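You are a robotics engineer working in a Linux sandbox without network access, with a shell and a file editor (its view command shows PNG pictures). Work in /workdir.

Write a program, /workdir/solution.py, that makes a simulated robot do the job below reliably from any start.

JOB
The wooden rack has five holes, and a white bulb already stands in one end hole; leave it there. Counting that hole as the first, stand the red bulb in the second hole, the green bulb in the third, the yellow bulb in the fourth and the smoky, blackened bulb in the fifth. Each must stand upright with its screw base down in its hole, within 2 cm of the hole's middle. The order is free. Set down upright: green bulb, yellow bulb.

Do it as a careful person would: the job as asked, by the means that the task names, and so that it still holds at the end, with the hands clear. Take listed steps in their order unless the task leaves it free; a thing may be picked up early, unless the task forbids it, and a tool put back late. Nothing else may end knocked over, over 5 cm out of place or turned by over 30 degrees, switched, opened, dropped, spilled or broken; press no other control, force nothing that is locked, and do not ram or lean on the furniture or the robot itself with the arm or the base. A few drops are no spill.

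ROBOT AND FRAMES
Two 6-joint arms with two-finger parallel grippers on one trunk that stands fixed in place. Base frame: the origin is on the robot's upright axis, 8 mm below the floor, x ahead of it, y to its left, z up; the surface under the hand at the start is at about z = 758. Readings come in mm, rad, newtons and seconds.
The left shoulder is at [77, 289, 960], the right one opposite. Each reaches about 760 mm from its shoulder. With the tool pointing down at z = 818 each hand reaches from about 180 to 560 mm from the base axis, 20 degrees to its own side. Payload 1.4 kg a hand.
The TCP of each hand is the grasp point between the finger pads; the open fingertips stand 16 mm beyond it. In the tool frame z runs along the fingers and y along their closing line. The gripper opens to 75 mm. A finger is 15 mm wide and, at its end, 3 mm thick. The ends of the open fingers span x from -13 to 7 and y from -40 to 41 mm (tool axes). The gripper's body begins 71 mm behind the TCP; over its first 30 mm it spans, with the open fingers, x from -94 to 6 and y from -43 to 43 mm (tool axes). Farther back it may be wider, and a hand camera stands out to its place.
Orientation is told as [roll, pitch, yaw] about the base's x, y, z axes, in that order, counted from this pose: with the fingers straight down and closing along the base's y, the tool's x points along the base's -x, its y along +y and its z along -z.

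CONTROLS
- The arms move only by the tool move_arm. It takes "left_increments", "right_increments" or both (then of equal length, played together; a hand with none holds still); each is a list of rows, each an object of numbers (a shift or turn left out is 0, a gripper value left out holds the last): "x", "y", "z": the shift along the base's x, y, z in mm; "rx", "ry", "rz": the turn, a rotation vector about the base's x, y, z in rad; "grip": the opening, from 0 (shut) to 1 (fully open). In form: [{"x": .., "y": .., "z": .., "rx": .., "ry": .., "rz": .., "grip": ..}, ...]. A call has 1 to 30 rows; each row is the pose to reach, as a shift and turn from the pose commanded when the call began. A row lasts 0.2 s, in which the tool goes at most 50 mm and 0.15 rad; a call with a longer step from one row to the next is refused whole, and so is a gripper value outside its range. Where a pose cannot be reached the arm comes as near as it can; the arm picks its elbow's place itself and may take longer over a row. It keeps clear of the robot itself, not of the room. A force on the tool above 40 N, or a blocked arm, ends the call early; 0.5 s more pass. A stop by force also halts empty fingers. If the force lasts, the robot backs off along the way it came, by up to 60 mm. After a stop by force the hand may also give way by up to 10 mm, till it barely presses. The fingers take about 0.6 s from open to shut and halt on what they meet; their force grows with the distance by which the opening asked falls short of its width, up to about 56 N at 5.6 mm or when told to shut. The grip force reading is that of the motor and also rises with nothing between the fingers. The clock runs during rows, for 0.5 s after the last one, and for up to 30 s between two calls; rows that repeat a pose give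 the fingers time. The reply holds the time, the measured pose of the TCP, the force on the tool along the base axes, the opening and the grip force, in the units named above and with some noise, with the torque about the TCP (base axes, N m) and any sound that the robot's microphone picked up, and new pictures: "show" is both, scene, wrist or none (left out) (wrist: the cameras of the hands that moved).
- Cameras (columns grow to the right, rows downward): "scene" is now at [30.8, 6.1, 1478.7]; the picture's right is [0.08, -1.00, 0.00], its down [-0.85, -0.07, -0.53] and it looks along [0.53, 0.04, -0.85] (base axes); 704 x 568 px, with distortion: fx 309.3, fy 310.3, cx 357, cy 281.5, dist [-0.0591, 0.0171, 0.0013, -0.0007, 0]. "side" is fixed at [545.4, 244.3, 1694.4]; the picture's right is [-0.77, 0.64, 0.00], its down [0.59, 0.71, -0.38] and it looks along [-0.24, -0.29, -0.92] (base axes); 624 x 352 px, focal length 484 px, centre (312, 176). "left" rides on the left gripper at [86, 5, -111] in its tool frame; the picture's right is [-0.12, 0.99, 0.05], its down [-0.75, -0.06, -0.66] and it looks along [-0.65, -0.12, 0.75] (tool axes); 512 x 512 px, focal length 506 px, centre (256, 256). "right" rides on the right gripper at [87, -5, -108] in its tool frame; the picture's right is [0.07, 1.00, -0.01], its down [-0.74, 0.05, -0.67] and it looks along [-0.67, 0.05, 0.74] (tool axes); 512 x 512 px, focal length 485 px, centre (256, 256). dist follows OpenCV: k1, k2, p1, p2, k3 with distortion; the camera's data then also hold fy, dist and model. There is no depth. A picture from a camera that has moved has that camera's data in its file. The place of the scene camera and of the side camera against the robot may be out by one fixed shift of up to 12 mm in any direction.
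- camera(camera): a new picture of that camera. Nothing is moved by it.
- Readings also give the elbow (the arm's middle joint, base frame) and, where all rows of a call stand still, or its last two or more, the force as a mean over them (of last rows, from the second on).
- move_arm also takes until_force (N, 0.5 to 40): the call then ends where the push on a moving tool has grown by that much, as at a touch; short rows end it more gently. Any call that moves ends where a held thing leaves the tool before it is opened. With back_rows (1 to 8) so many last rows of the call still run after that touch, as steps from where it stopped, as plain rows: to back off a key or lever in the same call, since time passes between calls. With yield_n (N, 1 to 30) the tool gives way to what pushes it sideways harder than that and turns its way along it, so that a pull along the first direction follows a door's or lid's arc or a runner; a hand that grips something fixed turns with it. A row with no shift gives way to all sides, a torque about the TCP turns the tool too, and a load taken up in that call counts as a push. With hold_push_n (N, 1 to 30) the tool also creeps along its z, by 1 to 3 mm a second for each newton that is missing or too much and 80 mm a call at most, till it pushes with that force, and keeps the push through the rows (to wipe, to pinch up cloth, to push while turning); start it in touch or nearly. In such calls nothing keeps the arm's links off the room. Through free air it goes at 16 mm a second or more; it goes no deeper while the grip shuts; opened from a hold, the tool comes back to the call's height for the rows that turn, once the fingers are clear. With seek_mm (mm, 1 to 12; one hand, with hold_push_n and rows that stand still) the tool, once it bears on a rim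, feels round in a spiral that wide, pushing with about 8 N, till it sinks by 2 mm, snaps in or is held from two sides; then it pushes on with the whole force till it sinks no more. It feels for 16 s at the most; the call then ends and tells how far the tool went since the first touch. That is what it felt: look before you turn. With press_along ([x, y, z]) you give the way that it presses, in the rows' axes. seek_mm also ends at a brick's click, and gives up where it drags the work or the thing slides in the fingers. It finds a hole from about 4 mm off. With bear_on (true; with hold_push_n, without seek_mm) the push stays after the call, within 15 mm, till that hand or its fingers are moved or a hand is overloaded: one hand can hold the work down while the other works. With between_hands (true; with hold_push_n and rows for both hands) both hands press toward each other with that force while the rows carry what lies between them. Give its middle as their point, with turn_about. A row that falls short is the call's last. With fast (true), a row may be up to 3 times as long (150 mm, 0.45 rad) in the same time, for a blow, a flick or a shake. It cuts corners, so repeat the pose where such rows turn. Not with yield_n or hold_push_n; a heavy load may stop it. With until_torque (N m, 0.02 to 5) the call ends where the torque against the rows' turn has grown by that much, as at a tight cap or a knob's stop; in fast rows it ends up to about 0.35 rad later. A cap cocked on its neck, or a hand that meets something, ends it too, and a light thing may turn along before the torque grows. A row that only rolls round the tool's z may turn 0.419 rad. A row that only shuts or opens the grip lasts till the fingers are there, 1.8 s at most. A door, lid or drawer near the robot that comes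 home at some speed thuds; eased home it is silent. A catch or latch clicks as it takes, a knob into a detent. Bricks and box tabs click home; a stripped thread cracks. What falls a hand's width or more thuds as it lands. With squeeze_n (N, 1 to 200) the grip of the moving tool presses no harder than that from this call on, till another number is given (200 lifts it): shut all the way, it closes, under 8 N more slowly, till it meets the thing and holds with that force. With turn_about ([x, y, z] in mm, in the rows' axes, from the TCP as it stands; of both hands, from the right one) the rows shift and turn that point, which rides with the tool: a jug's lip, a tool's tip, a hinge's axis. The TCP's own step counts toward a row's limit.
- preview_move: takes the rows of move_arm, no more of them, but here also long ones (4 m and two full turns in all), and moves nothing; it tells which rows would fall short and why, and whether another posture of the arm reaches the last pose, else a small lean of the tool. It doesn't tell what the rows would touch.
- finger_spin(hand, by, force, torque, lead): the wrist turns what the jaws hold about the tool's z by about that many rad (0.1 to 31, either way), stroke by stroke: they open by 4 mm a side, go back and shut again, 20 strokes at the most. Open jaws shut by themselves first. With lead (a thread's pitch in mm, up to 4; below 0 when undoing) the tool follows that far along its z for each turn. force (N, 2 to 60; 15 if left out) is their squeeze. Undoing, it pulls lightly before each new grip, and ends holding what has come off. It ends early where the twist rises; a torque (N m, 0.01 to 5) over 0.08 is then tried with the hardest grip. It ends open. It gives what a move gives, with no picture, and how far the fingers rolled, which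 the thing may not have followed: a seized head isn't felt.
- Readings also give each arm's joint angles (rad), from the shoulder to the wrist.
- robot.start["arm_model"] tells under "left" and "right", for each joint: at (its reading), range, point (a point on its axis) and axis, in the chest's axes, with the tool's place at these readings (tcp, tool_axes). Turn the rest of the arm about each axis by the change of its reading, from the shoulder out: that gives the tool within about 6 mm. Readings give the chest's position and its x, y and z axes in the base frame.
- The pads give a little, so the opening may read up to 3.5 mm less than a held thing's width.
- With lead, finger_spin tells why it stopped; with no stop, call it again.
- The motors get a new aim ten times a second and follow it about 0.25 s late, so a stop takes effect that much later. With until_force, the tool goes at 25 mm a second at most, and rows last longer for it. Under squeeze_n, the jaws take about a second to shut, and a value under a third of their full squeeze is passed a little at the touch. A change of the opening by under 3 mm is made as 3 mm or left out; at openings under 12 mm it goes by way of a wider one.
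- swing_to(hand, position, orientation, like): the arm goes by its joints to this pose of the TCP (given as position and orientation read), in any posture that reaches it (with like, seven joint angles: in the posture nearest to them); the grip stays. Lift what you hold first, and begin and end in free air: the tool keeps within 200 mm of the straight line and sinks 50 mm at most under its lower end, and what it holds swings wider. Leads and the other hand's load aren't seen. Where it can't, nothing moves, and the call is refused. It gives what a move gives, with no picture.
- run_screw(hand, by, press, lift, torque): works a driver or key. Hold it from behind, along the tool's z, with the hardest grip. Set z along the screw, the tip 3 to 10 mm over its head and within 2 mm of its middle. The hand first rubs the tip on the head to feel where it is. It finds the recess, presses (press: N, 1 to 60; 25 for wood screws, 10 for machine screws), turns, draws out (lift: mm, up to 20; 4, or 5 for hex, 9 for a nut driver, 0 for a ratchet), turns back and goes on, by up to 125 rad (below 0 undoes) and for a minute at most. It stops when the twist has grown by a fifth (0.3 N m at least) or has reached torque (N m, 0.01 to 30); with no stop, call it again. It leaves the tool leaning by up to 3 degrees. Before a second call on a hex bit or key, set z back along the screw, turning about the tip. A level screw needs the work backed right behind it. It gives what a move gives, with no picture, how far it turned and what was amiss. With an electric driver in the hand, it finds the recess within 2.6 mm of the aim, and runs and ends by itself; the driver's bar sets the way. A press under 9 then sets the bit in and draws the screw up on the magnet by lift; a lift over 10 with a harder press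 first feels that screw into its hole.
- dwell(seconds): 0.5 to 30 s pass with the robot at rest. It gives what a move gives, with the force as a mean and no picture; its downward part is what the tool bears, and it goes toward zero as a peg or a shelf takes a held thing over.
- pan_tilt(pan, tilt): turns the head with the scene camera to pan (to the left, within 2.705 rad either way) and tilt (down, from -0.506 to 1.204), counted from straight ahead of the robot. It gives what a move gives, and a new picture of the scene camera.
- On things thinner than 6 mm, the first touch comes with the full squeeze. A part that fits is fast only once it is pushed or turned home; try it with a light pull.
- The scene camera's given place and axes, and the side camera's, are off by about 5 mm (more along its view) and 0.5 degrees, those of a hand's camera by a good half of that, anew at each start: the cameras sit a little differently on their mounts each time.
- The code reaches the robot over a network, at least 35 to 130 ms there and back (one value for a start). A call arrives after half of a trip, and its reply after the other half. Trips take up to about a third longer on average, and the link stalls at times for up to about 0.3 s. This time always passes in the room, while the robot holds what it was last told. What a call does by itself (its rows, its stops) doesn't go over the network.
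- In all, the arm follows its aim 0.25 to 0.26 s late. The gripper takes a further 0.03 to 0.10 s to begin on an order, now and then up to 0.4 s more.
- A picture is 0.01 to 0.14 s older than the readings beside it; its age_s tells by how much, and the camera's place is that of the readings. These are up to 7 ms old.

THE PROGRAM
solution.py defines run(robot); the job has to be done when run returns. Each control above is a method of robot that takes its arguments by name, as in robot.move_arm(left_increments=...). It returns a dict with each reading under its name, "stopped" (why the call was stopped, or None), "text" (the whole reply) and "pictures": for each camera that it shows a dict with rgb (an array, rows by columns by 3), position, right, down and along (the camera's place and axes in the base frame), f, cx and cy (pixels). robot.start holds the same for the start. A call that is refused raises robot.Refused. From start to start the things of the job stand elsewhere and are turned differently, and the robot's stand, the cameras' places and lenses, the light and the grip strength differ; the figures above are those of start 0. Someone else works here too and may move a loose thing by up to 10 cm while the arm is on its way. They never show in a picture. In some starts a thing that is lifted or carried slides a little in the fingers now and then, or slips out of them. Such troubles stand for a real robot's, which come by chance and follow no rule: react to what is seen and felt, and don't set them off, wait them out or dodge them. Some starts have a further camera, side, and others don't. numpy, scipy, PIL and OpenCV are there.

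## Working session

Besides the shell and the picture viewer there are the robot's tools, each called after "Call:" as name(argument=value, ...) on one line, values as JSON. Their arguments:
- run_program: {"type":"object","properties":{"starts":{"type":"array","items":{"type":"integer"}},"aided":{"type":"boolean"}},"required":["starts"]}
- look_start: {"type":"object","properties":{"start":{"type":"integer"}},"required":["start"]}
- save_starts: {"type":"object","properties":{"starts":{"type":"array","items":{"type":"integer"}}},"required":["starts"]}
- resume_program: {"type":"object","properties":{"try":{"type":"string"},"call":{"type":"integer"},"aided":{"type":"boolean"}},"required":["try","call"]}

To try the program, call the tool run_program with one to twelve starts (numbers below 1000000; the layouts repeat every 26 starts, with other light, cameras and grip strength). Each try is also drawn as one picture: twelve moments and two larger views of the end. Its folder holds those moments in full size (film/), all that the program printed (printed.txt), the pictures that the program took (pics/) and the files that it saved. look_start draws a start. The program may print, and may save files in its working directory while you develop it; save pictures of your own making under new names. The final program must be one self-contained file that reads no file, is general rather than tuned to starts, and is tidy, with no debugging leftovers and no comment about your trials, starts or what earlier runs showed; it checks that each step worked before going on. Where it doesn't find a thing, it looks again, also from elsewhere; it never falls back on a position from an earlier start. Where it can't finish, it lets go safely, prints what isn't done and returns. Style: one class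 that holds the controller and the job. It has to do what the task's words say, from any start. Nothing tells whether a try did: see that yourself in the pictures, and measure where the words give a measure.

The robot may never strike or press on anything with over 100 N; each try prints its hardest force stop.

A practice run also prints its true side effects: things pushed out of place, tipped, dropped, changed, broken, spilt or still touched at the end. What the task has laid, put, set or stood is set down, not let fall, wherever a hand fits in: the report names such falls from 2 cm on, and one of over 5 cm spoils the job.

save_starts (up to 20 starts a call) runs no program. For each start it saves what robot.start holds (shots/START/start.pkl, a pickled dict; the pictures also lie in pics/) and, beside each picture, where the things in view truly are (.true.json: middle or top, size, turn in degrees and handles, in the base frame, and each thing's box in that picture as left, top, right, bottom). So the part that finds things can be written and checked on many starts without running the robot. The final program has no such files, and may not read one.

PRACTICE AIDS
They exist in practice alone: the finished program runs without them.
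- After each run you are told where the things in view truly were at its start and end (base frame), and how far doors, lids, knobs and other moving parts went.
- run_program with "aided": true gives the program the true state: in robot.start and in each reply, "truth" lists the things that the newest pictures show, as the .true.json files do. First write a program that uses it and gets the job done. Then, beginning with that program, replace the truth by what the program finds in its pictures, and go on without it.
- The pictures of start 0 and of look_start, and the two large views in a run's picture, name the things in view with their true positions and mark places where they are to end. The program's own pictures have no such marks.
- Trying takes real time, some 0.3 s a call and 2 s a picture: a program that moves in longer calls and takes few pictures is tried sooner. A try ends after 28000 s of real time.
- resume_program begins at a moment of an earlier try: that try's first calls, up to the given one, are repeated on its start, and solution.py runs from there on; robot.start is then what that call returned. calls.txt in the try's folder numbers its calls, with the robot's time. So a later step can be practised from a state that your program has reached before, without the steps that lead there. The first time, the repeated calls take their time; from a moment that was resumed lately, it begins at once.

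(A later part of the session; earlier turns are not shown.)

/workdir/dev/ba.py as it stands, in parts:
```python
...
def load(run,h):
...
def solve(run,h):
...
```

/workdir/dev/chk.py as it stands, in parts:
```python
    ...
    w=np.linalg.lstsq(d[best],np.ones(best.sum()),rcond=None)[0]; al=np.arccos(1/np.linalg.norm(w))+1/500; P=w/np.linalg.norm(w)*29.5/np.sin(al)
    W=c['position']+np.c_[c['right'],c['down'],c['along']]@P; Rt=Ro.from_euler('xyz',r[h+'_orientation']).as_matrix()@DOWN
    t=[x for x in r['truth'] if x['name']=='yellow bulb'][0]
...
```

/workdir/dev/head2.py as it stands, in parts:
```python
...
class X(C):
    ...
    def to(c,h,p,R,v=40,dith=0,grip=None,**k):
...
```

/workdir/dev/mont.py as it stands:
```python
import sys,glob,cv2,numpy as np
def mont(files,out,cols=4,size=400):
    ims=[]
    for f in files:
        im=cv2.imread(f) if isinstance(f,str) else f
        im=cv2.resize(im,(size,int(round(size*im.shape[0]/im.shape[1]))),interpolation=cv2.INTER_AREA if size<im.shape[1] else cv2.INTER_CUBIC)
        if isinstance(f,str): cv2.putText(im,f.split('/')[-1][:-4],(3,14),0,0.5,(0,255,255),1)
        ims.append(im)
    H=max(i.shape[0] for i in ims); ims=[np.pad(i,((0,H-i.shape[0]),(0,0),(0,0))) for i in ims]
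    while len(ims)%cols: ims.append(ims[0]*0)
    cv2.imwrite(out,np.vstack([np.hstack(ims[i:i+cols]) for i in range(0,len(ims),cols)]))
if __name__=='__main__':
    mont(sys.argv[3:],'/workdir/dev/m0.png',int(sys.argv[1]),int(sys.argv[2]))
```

View /workdir/dev/m0.png

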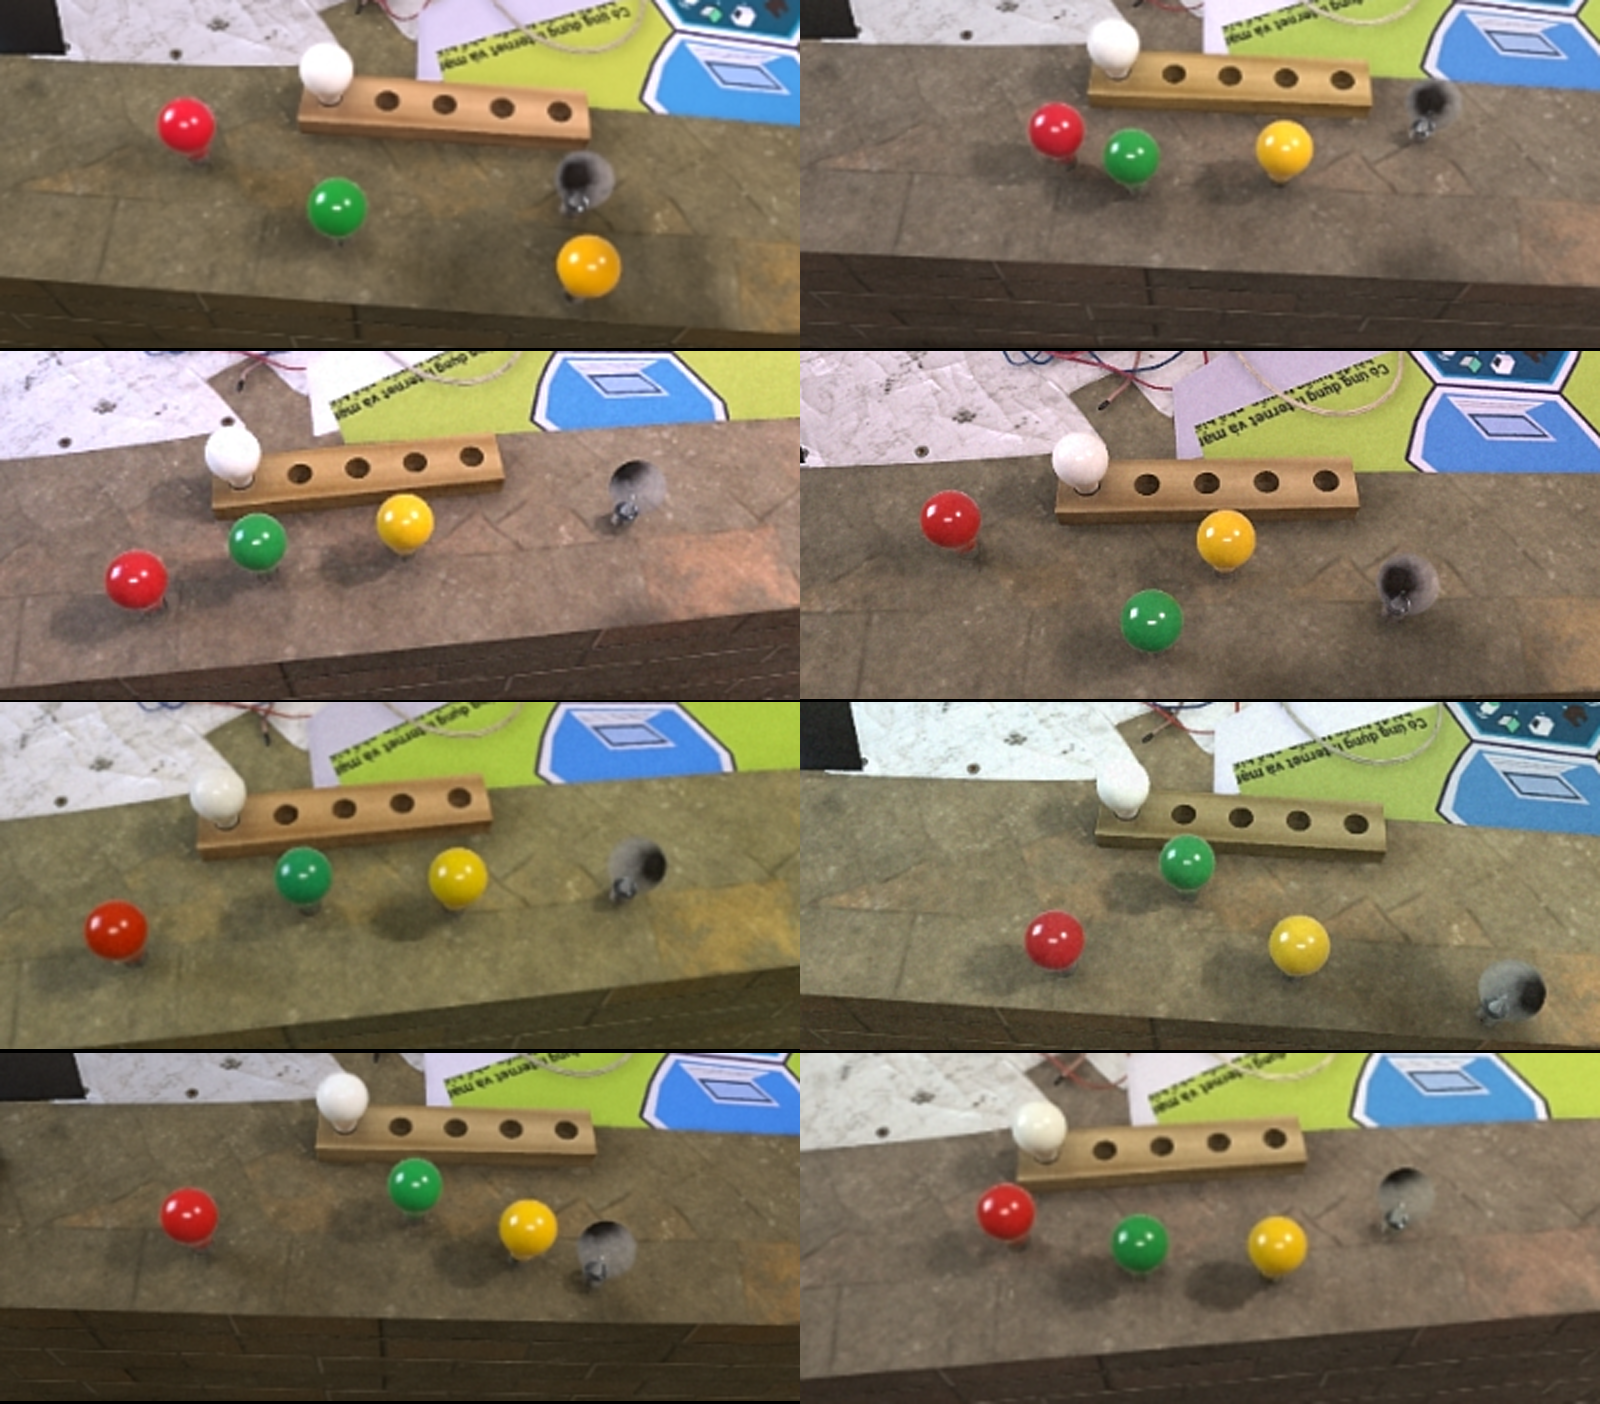

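```bash
mkdir -p /workdir/dev/src && cd /workdir && cat > dev/src/a_const.py <<'E'
"""Stand four loose bulbs in their holes of the rack.

Lengths are in mm and angles in rad, in the base frame. The head camera finds
the things. Each arm then calibrates itself on the rack's holes, and its hand
camera guides every grip and every insertion by fitting outlines to edges.
"""
import itertools
from types import SimpleNamespace as Record

import cv2
import numpy as np
from scipy.optimize import least_squares
from scipy.spatial.transform import Rotation

# The job: holes are counted from 0, which holds the white bulb.
HOLE_OF = {"red": 1, "green": 2, "yellow": 3, "smoky": 4}
HUES = {"red": (0, 20), "green": (140, 35), "yellow": (48, 16)}  # degrees

# A bulb, measured along its axis from the globe's centre.
GLOBE = 29.4
NECK = np.array([[18, 24.0], [21, 22.6], [24, 21.0], [27, 19.4], [30, 18.0],
                 [33, 16.9], [36, 16.0], [39, 15.1], [42, 14.3], [46, 13.5]])
SCREW = 12.9
COLLAR, LAST_THREAD, FOOT = 49.5, 66.8, 74.5
LYING_DIP = 0.22

# The rack. Its frame lies in the middle of its top, x towards the last hole.
RACK_LENGTH, RACK_WIDTH, RACK_HEIGHT = 340.0, 70.0, 30.0
HOLE_RADIUS, HOLE_DEPTH, HOLE_PITCH = 14.5, 22.0, 68.0
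HOLES = np.outer(np.arange(-2, 3), [HOLE_PITCH, 0, 0])
SEAT = FOOT - HOLE_DEPTH

# The robot and the part of the bench that is searched.
SIDE = {"left": 1, "right": -1}
UP = np.array([0.0, 0.0, 1.0])
TOOL_DOWN = np.diag([-1.0, 1.0, -1.0])
OPEN = 75.0
BENCH_X, BENCH_Y, BENCH_Z = (210, 760), (-560, 560), 755.0
JOINT_STICTION = np.array([9, 22, 0, -24, 14, 10, 12]) * 1e-3
# Cross-sections of a finger: z, least x, most x, thickness (tool axes).
FINGER = np.array([[-65, -62, 12, 24], [-33, -40, 8, 14], [-14, -24, 6, 8],
                   [9, -5, 7, 4], [16, 0, 7, 3]], float)


E
cat > dev/src/b_geo.py <<'E'
def unit(v):
    return v / np.maximum(np.linalg.norm(v, axis=-1, keepdims=True), 1e-9)


def norm(v):
    return np.linalg.norm(v, axis=-1)


def dot(a, b):
    return np.sum(a * b, axis=-1, keepdims=True)


def turn(vector):
    return Rotation.from_rotvec(vector).as_matrix()


def turn_between(start, end):
    return Rotation.from_matrix(end @ start.T).as_rotvec()


def level(angle):
    """Horizontal unit vectors at these bearings."""
    angle = np.asarray(angle, float)
    return np.stack([np.cos(angle), np.sin(angle), 0 * angle], axis=-1)


def grid(*axes):
    return np.stack(np.meshgrid(*axes, indexing="ij"), -1).reshape(-1, len(axes))


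def best_apart(points, scores, spacing, count):
    """Indices of the best scores whose points keep a spacing from each other."""
    scores, found = np.array(scores, float), []
    while len(found) < count and np.isfinite(scores.max()):
        found.append(int(scores.argmax()))
        scores[norm(points - points[found[-1]]) < spacing] = -np.inf
    return found


def finger_points(gap, side, heights):
    """Corners and mid-points of a finger's cross-sections, in the tool frame."""
    points = []
    for z in heights:
        low, high, thick = (np.interp(z, FINGER[:, 0], FINGER[:, i]) for i in (1, 2, 3))
        points += [[x, side * (gap / 2 + y), z]
                   for x in (low, (low + high) / 2, high) for y in (0, thick)]
    return np.array(points)


# Pictures ------------------------------------------------------------------

def make_view(picture):
    """A picture with its camera's data, in brightness and two colour contrasts."""
    rgb = np.asarray(picture["rgb"], np.float32)
    red, green, blue = cv2.split(rgb)
    tone = cv2.merge([cv2.GaussianBlur(0.3 * red + 0.59 * green + 0.11 * blue, (0, 0), 0.7),
                      cv2.GaussianBlur(1.2 * (red - green), (0, 0), 1.0),
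                      cv2.GaussianBlur(1.2 * ((red + green) / 2 - blue), (0, 0), 1.0)])
    return Record(
        rgb=rgb, tone=tone, clear=np.ones(rgb.shape[:2], np.float32), fields={},
        eye=np.array(picture["position"], float),
        axes=np.column_stack([picture["right"], picture["down"], picture["along"]]),
        focal=np.array([picture["f"], picture.get("fy", picture["f"])]),
        middle=np.array([picture["cx"], picture["cy"]]) - 0.5, dist=picture.get("dist"))


def distortion(view, xy):
    if view.dist is None:
        return 0.0
    k1, k2, p1, p2, k3 = view.dist
    r2, tangential = dot(xy, xy), np.array([p2, p1])
    return xy * (r2 * (k1 + r2 * (k2 + r2 * k3)) + 2 * dot(xy, tangential)) + r2 * tangential


def project(view, points):
    local = (points - view.eye) @ view.axes
    xy = np.clip(local[..., :2] / np.maximum(local[..., 2:], 1.0), -5, 5)
    return (xy + distortion(view, xy)) * view.focal + view.middle


def rays(view, pixels):
    seen = xy = (np.asarray(pixels, float) - view.middle) / view.focal
    for _ in range(6):
        xy = seen - distortion(view, xy)
    return unit(np.concatenate([xy, np.ones_like(xy[..., :1])], -1) @ view.axes.T)


def at_height(view, directions, z):
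    """Where lines of sight meet a horizontal plane."""
    return view.eye + directions * (z - view.eye[2]) / directions[..., 2:]


def sample(image, pixels):
    """Interpolated values of an image at any array of pixels; 0 outside it."""
    flat = np.asarray(pixels, np.float32).reshape(-1, 2)
    padded = np.pad(flat, ((0, -len(flat) % 1024), (0, 0))).reshape(-1, 1024, 2)
    values = cv2.remap(image, padded, None, cv2.INTER_LINEAR)
    values = values.reshape(-1, *image.shape[2:])[:len(flat)]
    return values.reshape(np.shape(pixels)[:-1] + image.shape[2:])


def hide(view, points, margin):
    """The view with the convex hull of these points left out."""
    hull = cv2.convexHull(np.round(project(view, points)).astype(np.int32))
    clear = view.clear.copy()
    cv2.fillConvexPoly(clear, hull, 0)
    cv2.polylines(clear, [hull], True, 0, 2 * margin + 1)
    return Record(**{**vars(view), "clear": clear})


def edge_field(view, blur):
    """Edge directions as doubled angles; each clear edge has a length near 1."""
    if blur not in view.fields:
        tone = cv2.GaussianBlur(view.tone, (0, 0), blur)
        gx, gy = cv2.Sobel(tone, -1, 1, 0, scale=1 / 8), cv2.Sobel(tone, -1, 0, 1, scale=1 / 8)
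        xx, yy, xy = (gx * gx).sum(2), (gy * gy).sum(2), (gx * gy).sum(2)
        strength = xx + yy + 4 * np.percentile(xx + yy, 30) + 0.2
        view.fields[blur] = cv2.merge([(xx - yy) / strength, 2 * xy / strength])
    return view.fields[blur]


def colour_mask(view, name):
    hue, saturation, value = cv2.split(
        cv2.cvtColor(cv2.GaussianBlur(view.rgb, (0, 0), 0.8) / 255, cv2.COLOR_RGB2HSV))
    if name == "white":
        return ((saturation < 0.3) & (value > 0.5)).astype(np.float32)
    middle, width = HUES[name]
    near = np.abs((hue - middle + 180) % 360 - 180) < width
    return (near & (saturation > (0.35 if name == "green" else 0.55))
            & (value > 0.15)).astype(np.float32)


# Outlines ------------------------------------------------------------------
# An outline holds points on a thing's edges, their tangents, whether each is
# seen and the part that it belongs to. Leading axes count candidate poses.

def joined(**parts):
    shapes = [points.shape for points, _, _ in parts.values()]
    return Record(
        points=np.concatenate([p[0] for p in parts.values()], -2),
        tangents=np.concatenate([np.broadcast_to(p[1], s)
                                 for p, s in zip(parts.values(), shapes)], -2),
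        seen=np.concatenate([np.broadcast_to(p[2], s[:-1] + (1,))[..., 0]
                             for p, s in zip(parts.values(), shapes)], -1),
        part=np.repeat(list(parts), [s[-2] for s in shapes]))


def globe_rim(eye, centre, count):
    """Points and tangents of a globe's silhouette."""
    centre = centre[..., None, :]
    towards = unit(eye - centre)
    sine = GLOBE / norm(eye - centre)[..., None]
    first = unit(np.cross(towards, [0.6, 0.8, 0.0]))
    angle = np.linspace(0, 2 * np.pi, count, endpoint=False)[:, None]
    out = np.cos(angle) * first + np.sin(angle) * np.cross(towards, first)
    return (centre + GLOBE * (sine * towards + np.sqrt(np.abs(1 - sine ** 2)) * out),
            np.cross(towards, out))


def bulb_outline(eye, centre, axis, clear_glass, count=64):
    """The outline of a bulb; axis points from the globe's centre to the foot."""
    rim, rim_tangents = globe_rim(eye, centre, count)
    centre, axis = centre[..., None, :], np.broadcast_to(axis, centre.shape)[..., None, :]
    along = dot(eye - centre, axis)
    near = unit(eye - centre - along * axis + 1e-6)
    across, side = np.maximum(dot(eye - centre, near), 1e-3), np.cross(axis, near)

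    def surface(height, radius, angle):
        out = np.cos(angle) * near + np.sin(angle) * side
        points = centre + height * axis + radius * out
        beside_globe = norm(np.cross(unit(points - eye), centre - eye))[..., None] > GLOBE + 1
        return points, out, beside_globe

    def flanks(height, radius, slope, through_glass):
        height, radius, slope = (np.tile(v + 0 * height, 2)[:, None]
                                 for v in (height, radius, slope))
        cosine = (radius + slope * (along - height)) / across
        sign = np.repeat([1, -1], len(height) // 2)[:, None]
        points, out, free = surface(height, radius, sign * np.arccos(np.clip(cosine, -1, 1)))
        return (points, unit(np.cross(out - slope * axis, eye - points)),
                (np.abs(cosine) < 0.9) & (free | through_glass))

    def ring(height, spread, number):
        points, out, free = surface(height, SCREW, np.linspace(-spread, spread, number)[:, None])
        return points, np.cross(axis, out), (free | clear_glass) & (along < height)

    return joined(
        globe=(rim, rim_tangents, dot(rim - centre, axis) < 13),
        neck=flanks(NECK[:, 0], NECK[:, 1], np.gradient(NECK[:, 1], NECK[:, 0]), False),
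        screw=flanks(np.linspace(COLLAR + 3, LAST_THREAD - 1, count // 10), SCREW, 0, clear_glass),
        end=ring(LAST_THREAD, 1.3, count // 4),
        collar=ring(COLLAR, 3.0, count // 2) if clear_glass else ring(COLLAR, 1.1, count // 5))


def rack_outline(eye, centre, axes, holes, count=32):
    """The rims of these holes and the edges of the rack's top."""
    angle = np.tile(np.linspace(0, 2 * np.pi, count, endpoint=False), len(holes))
    rims = np.repeat(HOLES[list(holes)], count, 0) + HOLE_RADIUS * level(angle)
    sides = grid(np.linspace(-0.48, 0.48, count) * RACK_LENGTH,
                 [-RACK_WIDTH / 2, RACK_WIDTH / 2], [0])
    ends = grid([-RACK_LENGTH / 2, RACK_LENGTH / 2],
                np.linspace(-0.4, 0.4, count // 3) * RACK_WIDTH, [0])
    to_base = np.swapaxes(axes, -1, -2)

    def placed(points, tangents):
        return centre[..., None, :] + points @ to_base, np.atleast_2d(tangents) @ to_base, True

    return joined(hole=placed(rims, level(angle + np.pi / 2)),
                  side=placed(sides, [1.0, 0, 0]), end=placed(ends, [0, 1.0, 0]))


def in_picture(view, outline):
    """An outline's pixels, their normals and which of them can be seen."""
    pixels = project(view, outline.points)
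    along = unit(project(view, outline.points + 0.1 * outline.tangents) - pixels)
    inside = ((pixels > 4) & (pixels < np.array(view.clear.shape[::-1]) - 5)).all(-1)
    return (pixels, np.stack([-along[..., 1], along[..., 0]], -1),
            outline.seen & inside & (sample(view.clear, pixels) > 0.99))


def agreement(view, outline, blur):
    """For each point, how well an edge runs along the outline, and if it is seen."""
    pixels, normals, seen = in_picture(view, outline)
    field = sample(edge_field(view, blur), pixels)
    nx, ny = normals[..., 0], normals[..., 1]
    return (field[..., 0] * (nx * nx - ny * ny) + field[..., 1] * 2 * nx * ny) * seen, seen


def match(view, outline, blur=0.8, parts=None):
    """How well a picture shows an outline: near 1 if fully, near 0 by chance."""
    values, seen = agreement(view, outline, blur)
    used = np.isin(outline.part, parts or outline.part)
    return values[..., used].sum(-1) / np.maximum(seen[..., used].sum(-1), 0.35 * used.sum() + 1)


def nearest_edges(view, pixels, normals, reach, dark_inside):
    """The offset of the likeliest edge along each normal, and a weight for it."""
    steps = np.arange(-reach - 1, reach + 1.01, 0.5)
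    along = np.stack([normals[:, 1], -normals[:, 0]], -1)
    spots = (pixels[:, None, None] + steps[:, None, None] * normals[:, None, None]
             + np.arange(-1.5, 2)[:, None] * along[:, None, None])
    spots = np.clip(spots, 0, np.array(view.clear.shape[::-1]) - 1)
    profile = sample(view.tone, spots).mean(2)
    slope = profile[:, 2:] - profile[:, :-2]
    strength = np.where(dark_inside[:, None], np.maximum(slope[..., 0], 0), norm(slope))
    before, here, after = strength[:, :-2], strength[:, 1:-1], strength[:, 2:]
    peaks = here * ((here >= before) & (here > after))
    best = (np.sqrt(peaks) * np.exp(-(steps[2:-2] / reach) ** 2)).argmax(1)
    before, here, after, peak = (v[np.arange(len(best)), best]
                                 for v in (before, here, after, peaks))
    fine = 0.25 * (after - before) / np.maximum(2 * here - before - after, 1e-3)
    return steps[2:-2][best] + np.clip(fine, -0.25, 0.25), peak ** 2 / (peak ** 2 + 9)


def fit_outline(view, outline_at, spreads, reaches):
    """Parameters that lay an outline on the edges; each has a prior of 0 +- spread."""
    spreads = np.asarray(spreads, float)
    x, probes = np.zeros(len(spreads)), np.vstack([0 * spreads, 0.01 * np.diag(spreads)])
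    for reach in reaches:
        outline = outline_at(x * spreads + probes)
        pixels, normals, seen = in_picture(view, outline)
        if seen[0].sum() < 8:
            break
        pixels, normals, part = pixels[:, seen[0]], normals[0, seen[0]], outline.part[seen[0]]
        offsets, weights = nearest_edges(view, pixels[0], normals, reach, part == "hole")
        slopes = ((pixels[1:] - pixels[0]) * normals).sum(-1).T / 0.01
        step = 0 * x
        for scale in (1.0, 0.6, 0.4, 0.3, 0.25):
            robust = weights / (1 + ((offsets - slopes @ step) / (scale * reach)) ** 2) ** 2
            step = np.linalg.solve((slopes.T * robust) @ slopes + np.eye(len(x)),
                                   (slopes.T * robust) @ offsets - x)
        x = x + step
    return x * spreads


def fit_bulb(view, bulb, shift, lean, reaches=(8, 5, 3, 3), parts=None):
    """The bulb moved onto its edges, by about shift and lean, with its match."""
    def pose(x):
        return bulb.centre + x[..., :3], unit(bulb.axis + np.cross(x[..., 3:], bulb.axis))

    def outline_at(x):
        return bulb_outline(view.eye, *pose(x), bulb.name == "smoky")

    x = fit_outline(view, outline_at, np.r_[shift * np.ones(3), [lean] * 3], reaches)
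    centre, axis = pose(x)
    return Record(name=bulb.name, centre=centre, axis=axis, match=match(view, outline_at(x)))


def fit_rack(view, rack, holes, spreads, reaches):
    """The rack moved onto its edges, with its match."""
    def pose(x):
        return rack.centre + x[..., :3], turn(x[..., 3:]) @ rack.axes

    def outline_at(x):
        return rack_outline(view.eye, *pose(x), holes)

    x = fit_outline(view, outline_at, spreads, reaches)
    centre, axes = pose(x)
    return Record(centre=centre, axes=axes, match=match(view, outline_at(x)))


def hole_tops(rack):
    return rack.centre + HOLES @ rack.axes.T


# Finding things from the head ----------------------------------------------

def disc(view, centres, radii, count=12):
    """Pixels on rings of these radii (mm) round points."""
    rings = np.multiply.outer(radii, level(np.arange(count) * 2 * np.pi / count)[:, :2])
    scale = view.focal[0] / ((centres - view.eye) @ view.axes[:, 2])
    return project(view, centres)[..., None, :] + scale[..., None, None] * rings.reshape(-1, 2)


def find_globes(view, bench):
    """For each loose bulb, the likely places of its globe, the likeliest first."""
    spots = grid(np.arange(*BENCH_X, 3.0), np.arange(*BENCH_Y, 3.0), [bench + FOOT])
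    roundness = match(view, joined(globe=(*globe_rim(view.eye, spots, 28), True)))
    spots, roundness = spots[roundness > 0.12], roundness[roundness > 0.12]
    if not len(spots):
        return {name: [] for name in HOLE_OF}
    inside, around = disc(view, spots, [6, 12, 18, 24]), disc(view, spots, [37, 42])
    tone, ground = sample(view.tone, inside), np.median(sample(view.tone, around), 1)
    scores, coloured = {}, 0
    for name in HUES:
        mask = colour_mask(view, name) * view.clear
        share = sample(mask, inside).mean(1)
        coloured = coloured + share
        scores[name] = np.where(share > 0.5, roundness + share - sample(mask, around).mean(1), 0)
    tint = np.median(norm(tone[..., 1:]) / (tone[..., 0] + 20), 1)
    soot = 1 - np.percentile(tone[..., 0], 3, axis=1) / (ground[:, 0] + 1)
    light = np.median(tone[..., 0], 1) / (ground[:, 0] + 1)
    scores["smoky"] = (1.5 * roundness + np.clip(soot, 0, 0.45) + 0.3 - coloured
                       - np.maximum(tint - 0.2, 0) - np.maximum(light - 1.25, 0))
    return {name: [spots[i] for i in best_apart(spots, score, 35, 3) if score[i] > 1.0]
            for name, score in scores.items()}


def find_dark_spots(view, height):
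    """Places at this height that look like an empty hole."""
    spots = grid(np.arange(*BENCH_X, 2.0), np.arange(*BENCH_Y, 2.0), [height])
    light = np.ascontiguousarray(view.tone[..., 0])
    ring = level(np.arange(8) * np.pi / 4)
    inner = sample(light, project(view, spots[:, None] + 0.6 * HOLE_RADIUS * ring))
    outer = sample(light, project(view, spots[:, None] + 1.35 * HOLE_RADIUS * ring))
    contrast = (outer.min(1) - inner.max(1)) / (outer.mean(1) + 10)
    return [spots[i] for i in best_apart(spots, contrast, 25, 10) if contrast[i] > 0.1]


def find_rack(view, bench, globes, height_spread):
    """The rack, from pairs of holes or seated globes; None if it is not seen."""
    marks = find_dark_spots(view, bench + RACK_HEIGHT)
    marks += [at_height(view, globes[name][0] - view.eye, bench + RACK_HEIGHT + SEAT) - SEAT * UP
              for name in HUES if globes[name]]
    white, best, best_score = colour_mask(view, "white"), None, 1.3
    for first, second in itertools.permutations(marks, 2):
        steps = int(round(norm(second - first) / HOLE_PITCH))
        if not 1 <= steps <= 3 or abs(norm(second - first) / steps - HOLE_PITCH) > 6:
            continue
        along = unit(second - first)
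        for index in range(1, 5 - steps):
            rack = Record(centre=(first + second) / 2 - along * (index + steps / 2 - 2) * HOLE_PITCH,
                          axes=np.column_stack([along, np.cross(UP, along), UP]))
            whiteness = sample(white, disc(view, hole_tops(rack)[0] + SEAT * UP, [8, 18])).mean()
            if whiteness < 0.3:
                continue
            empty = [i for i in range(1, 5) if match(
                view, rack_outline(view.eye, rack.centre, rack.axes, [i]), parts=["hole"]) > 0.4]
            rack = fit_rack(view, rack, empty, [15, 15, height_spread, 1e-3, 1e-3, 0.05], (3, 2, 2))
            filled = match(view, joined(globe=(
                *globe_rim(view.eye, hole_tops(rack) + SEAT * UP, 28), True)), 1.2)
            filled[empty] = 1
            score = rack.match + filled.mean() + 0.3 * whiteness
            if score > best_score:
                best, best_score = rack, score
    return best


E
cat > dev/lib.py <<'E'
import glob,pickle,sys,time,os
for f in sorted(glob.glob('/workdir/dev/src/*.py')): exec(compile(open(f).read(),f,'exec'))
from mont import mont
np.set_printoptions(suppress=True,precision=1,linewidth=200)
def loadlog(run): return pickle.load(open(run+'/log.pkl','rb'))
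TN={'red':'red bulb','green':'green bulb','yellow':'yellow bulb','smoky':'blackened bulb','white':'white bulb'}
def truerack(T):
    a=np.array(T['white bulb']['centre']); b=np.array(T['empty hole of the bulb rack']['top']); u=unit((b-a)*[1,1,0])
    return Record(centre=np.array(T['wooden bulb rack']['centre'])+[0,0,15],axes=np.column_stack([u,np.cross(UP,u),UP]))
def draw(view,outlines,k=1,im=None):
    if im is None: im=cv2.resize(view.rgb[...,::-1]*(0.7+0.3*view.clear[...,None])+(1-view.clear[...,None])*[40,0,0],None,fx=k,fy=k,interpolation=cv2.INTER_CUBIC).clip(0,255).astype(np.uint8)
    for o,col in zip(outlines,[(255,0,255),(0,255,255),(255,255,0),(0,0,255)]*5):
        p,n,s=in_picture(view,o)
        for q in p[s]: cv2.circle(im,tuple(np.round(((q+.5)*k-.5)*8).astype(int)),8,col,-1,cv2.LINE_AA,3)
    return im
E
cat > dev/t_head.py <<'E'
from lib import *
for run in sorted(glob.glob('runs/00[27]_*')):
    log=loadlog(run); r=[x[2] for x in log if x[0]=='pan_tilt'][0]; T={t['name']:t for t in r['truth']}
    t0=time.time(); v=make_view(r['pictures']['scene']); G=find_globes(v,BENCH_Z); t1=time.time(); rack=find_rack(v,BENCH_Z,G,30); t2=time.time(); tr=truerack(T)
    if rack is None: print(run,'none'); continue
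    b=rack.centre[2]-30; G=find_globes(v,b); off=rack.centre-tr.centre
    print(run,'%.1f %.1f'%(t1-t0,t2-t1),off,np.degrees(turn_between(tr.axes,rack.axes))[2:],'%.2f'%rack.match,*[(len(g),g[0]-T[TN[n]]['centre']-[0,0,22.5]-off) for n,g in G.items()])
E
python3 dev/t_head.py | sed 's/array//g'
```

```text
runs/002_start0 0.8 0.3 [-0.2  6.3  0.4] [0.2] 0.92 (1, ([-0.8,  2.7,  0. ])) (1, ([-0.8,  1.7,  0. ])) (1, ([-1.8, -0.3,  0. ])) (3, ([ 0.2, -2.3,  0. ]))
runs/002_start11 0.6 0.3 [ 1.2  3.8 -4.8] [-0.] 0.92 (1, ([-1.2, -0.8,  1. ])) (1, ([2.8, 0.2, 1. ])) (2, ([-0.2,  0.2,  1. ])) (3, ([ 1.8, -2.8,  1. ]))
runs/007_start11 0.6 0.3 [ 1.5  3.7 -5.2] [0.] 0.92 (1, ([ 1.5, -0.7,  1. ])) (1, ([ 2.5, -2.7,  1. ])) (2, ([-0.5,  0.3,  1. ])) (3, ([1.5, 0.3, 1. ]))
runs/007_start27 0.6 0.4 [ 8.1 -5.8  4. ] [0.3] 0.91 (1, ([-1.1,  2.8,  1. ])) (1, ([ 0.9, -2.2,  1. ])) (1, ([-3.1,  1.8,  1. ])) (3, ([-6.1,  3.8,  1. ]))
runs/007_start28 0.6 0.4 [14.5  2.2 -2.5] [0.6] 0.90 (1, ([-2.5,  0.8,  0. ])) (1, ([-0.5, -2.2,  0. ])) (1, ([ 1.5, -2.2,  0. ])) (3, ([ 7.5, -0.2,  0. ]))
runs/007_start29 0.6 0.4 [-3.6 -4.1 15.3] [0.2] 0.91 (1, ([-2.4,  3.1,  0. ])) (1, ([-1.4, -0.9,  0. ])) (1, ([0.6, 0.1, 0. ])) (3, ([-0.4,  0.1,  0. ]))
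runs/007_start30 0.6 0.4 [-3.6  6.1  3.4] [-0.1] 0.90 (1, ([0.6, 0.9, 0. ])) (1, ([1.6, 1.9, 0. ])) (1, ([-1.4, -1.1,  0. ])) (3, ([-2.4, -0.1,  0. ]))
runs/007_start31 0.6 0.4 [-9.1 -4.3 -3.7] [-0.1] 0.87 (1, ([0.1, 2.3, 1. ])) (1, ([-0.9, -1.7,  1. ])) (1, ([ 0.1, -2.7,  1. ])) (3, ([ 2.1, -2.7,  1. ]))
runs/007_start32 0.6 0.4 [ -3.2 -15.4   2. ] [-0.4] 0.93 (1, ([2.2, 0.4, 1. ])) (1, ([4.2, 1.4, 1. ])) (1, ([3.2, 0.4, 1. ])) (3, ([1.2, 1.4, 1. ]))
runs/007_start33 0.6 0.3 [-9.7  4.9  4.3] [-0.3] 0.90 (1, ([2.7, 1.1, 0. ])) (1, ([-0.3, -0.9,  0. ])) (1, ([ 1.7, -0.9,  0. ])) (3, ([2.7, 0.1, 0. ]))
```

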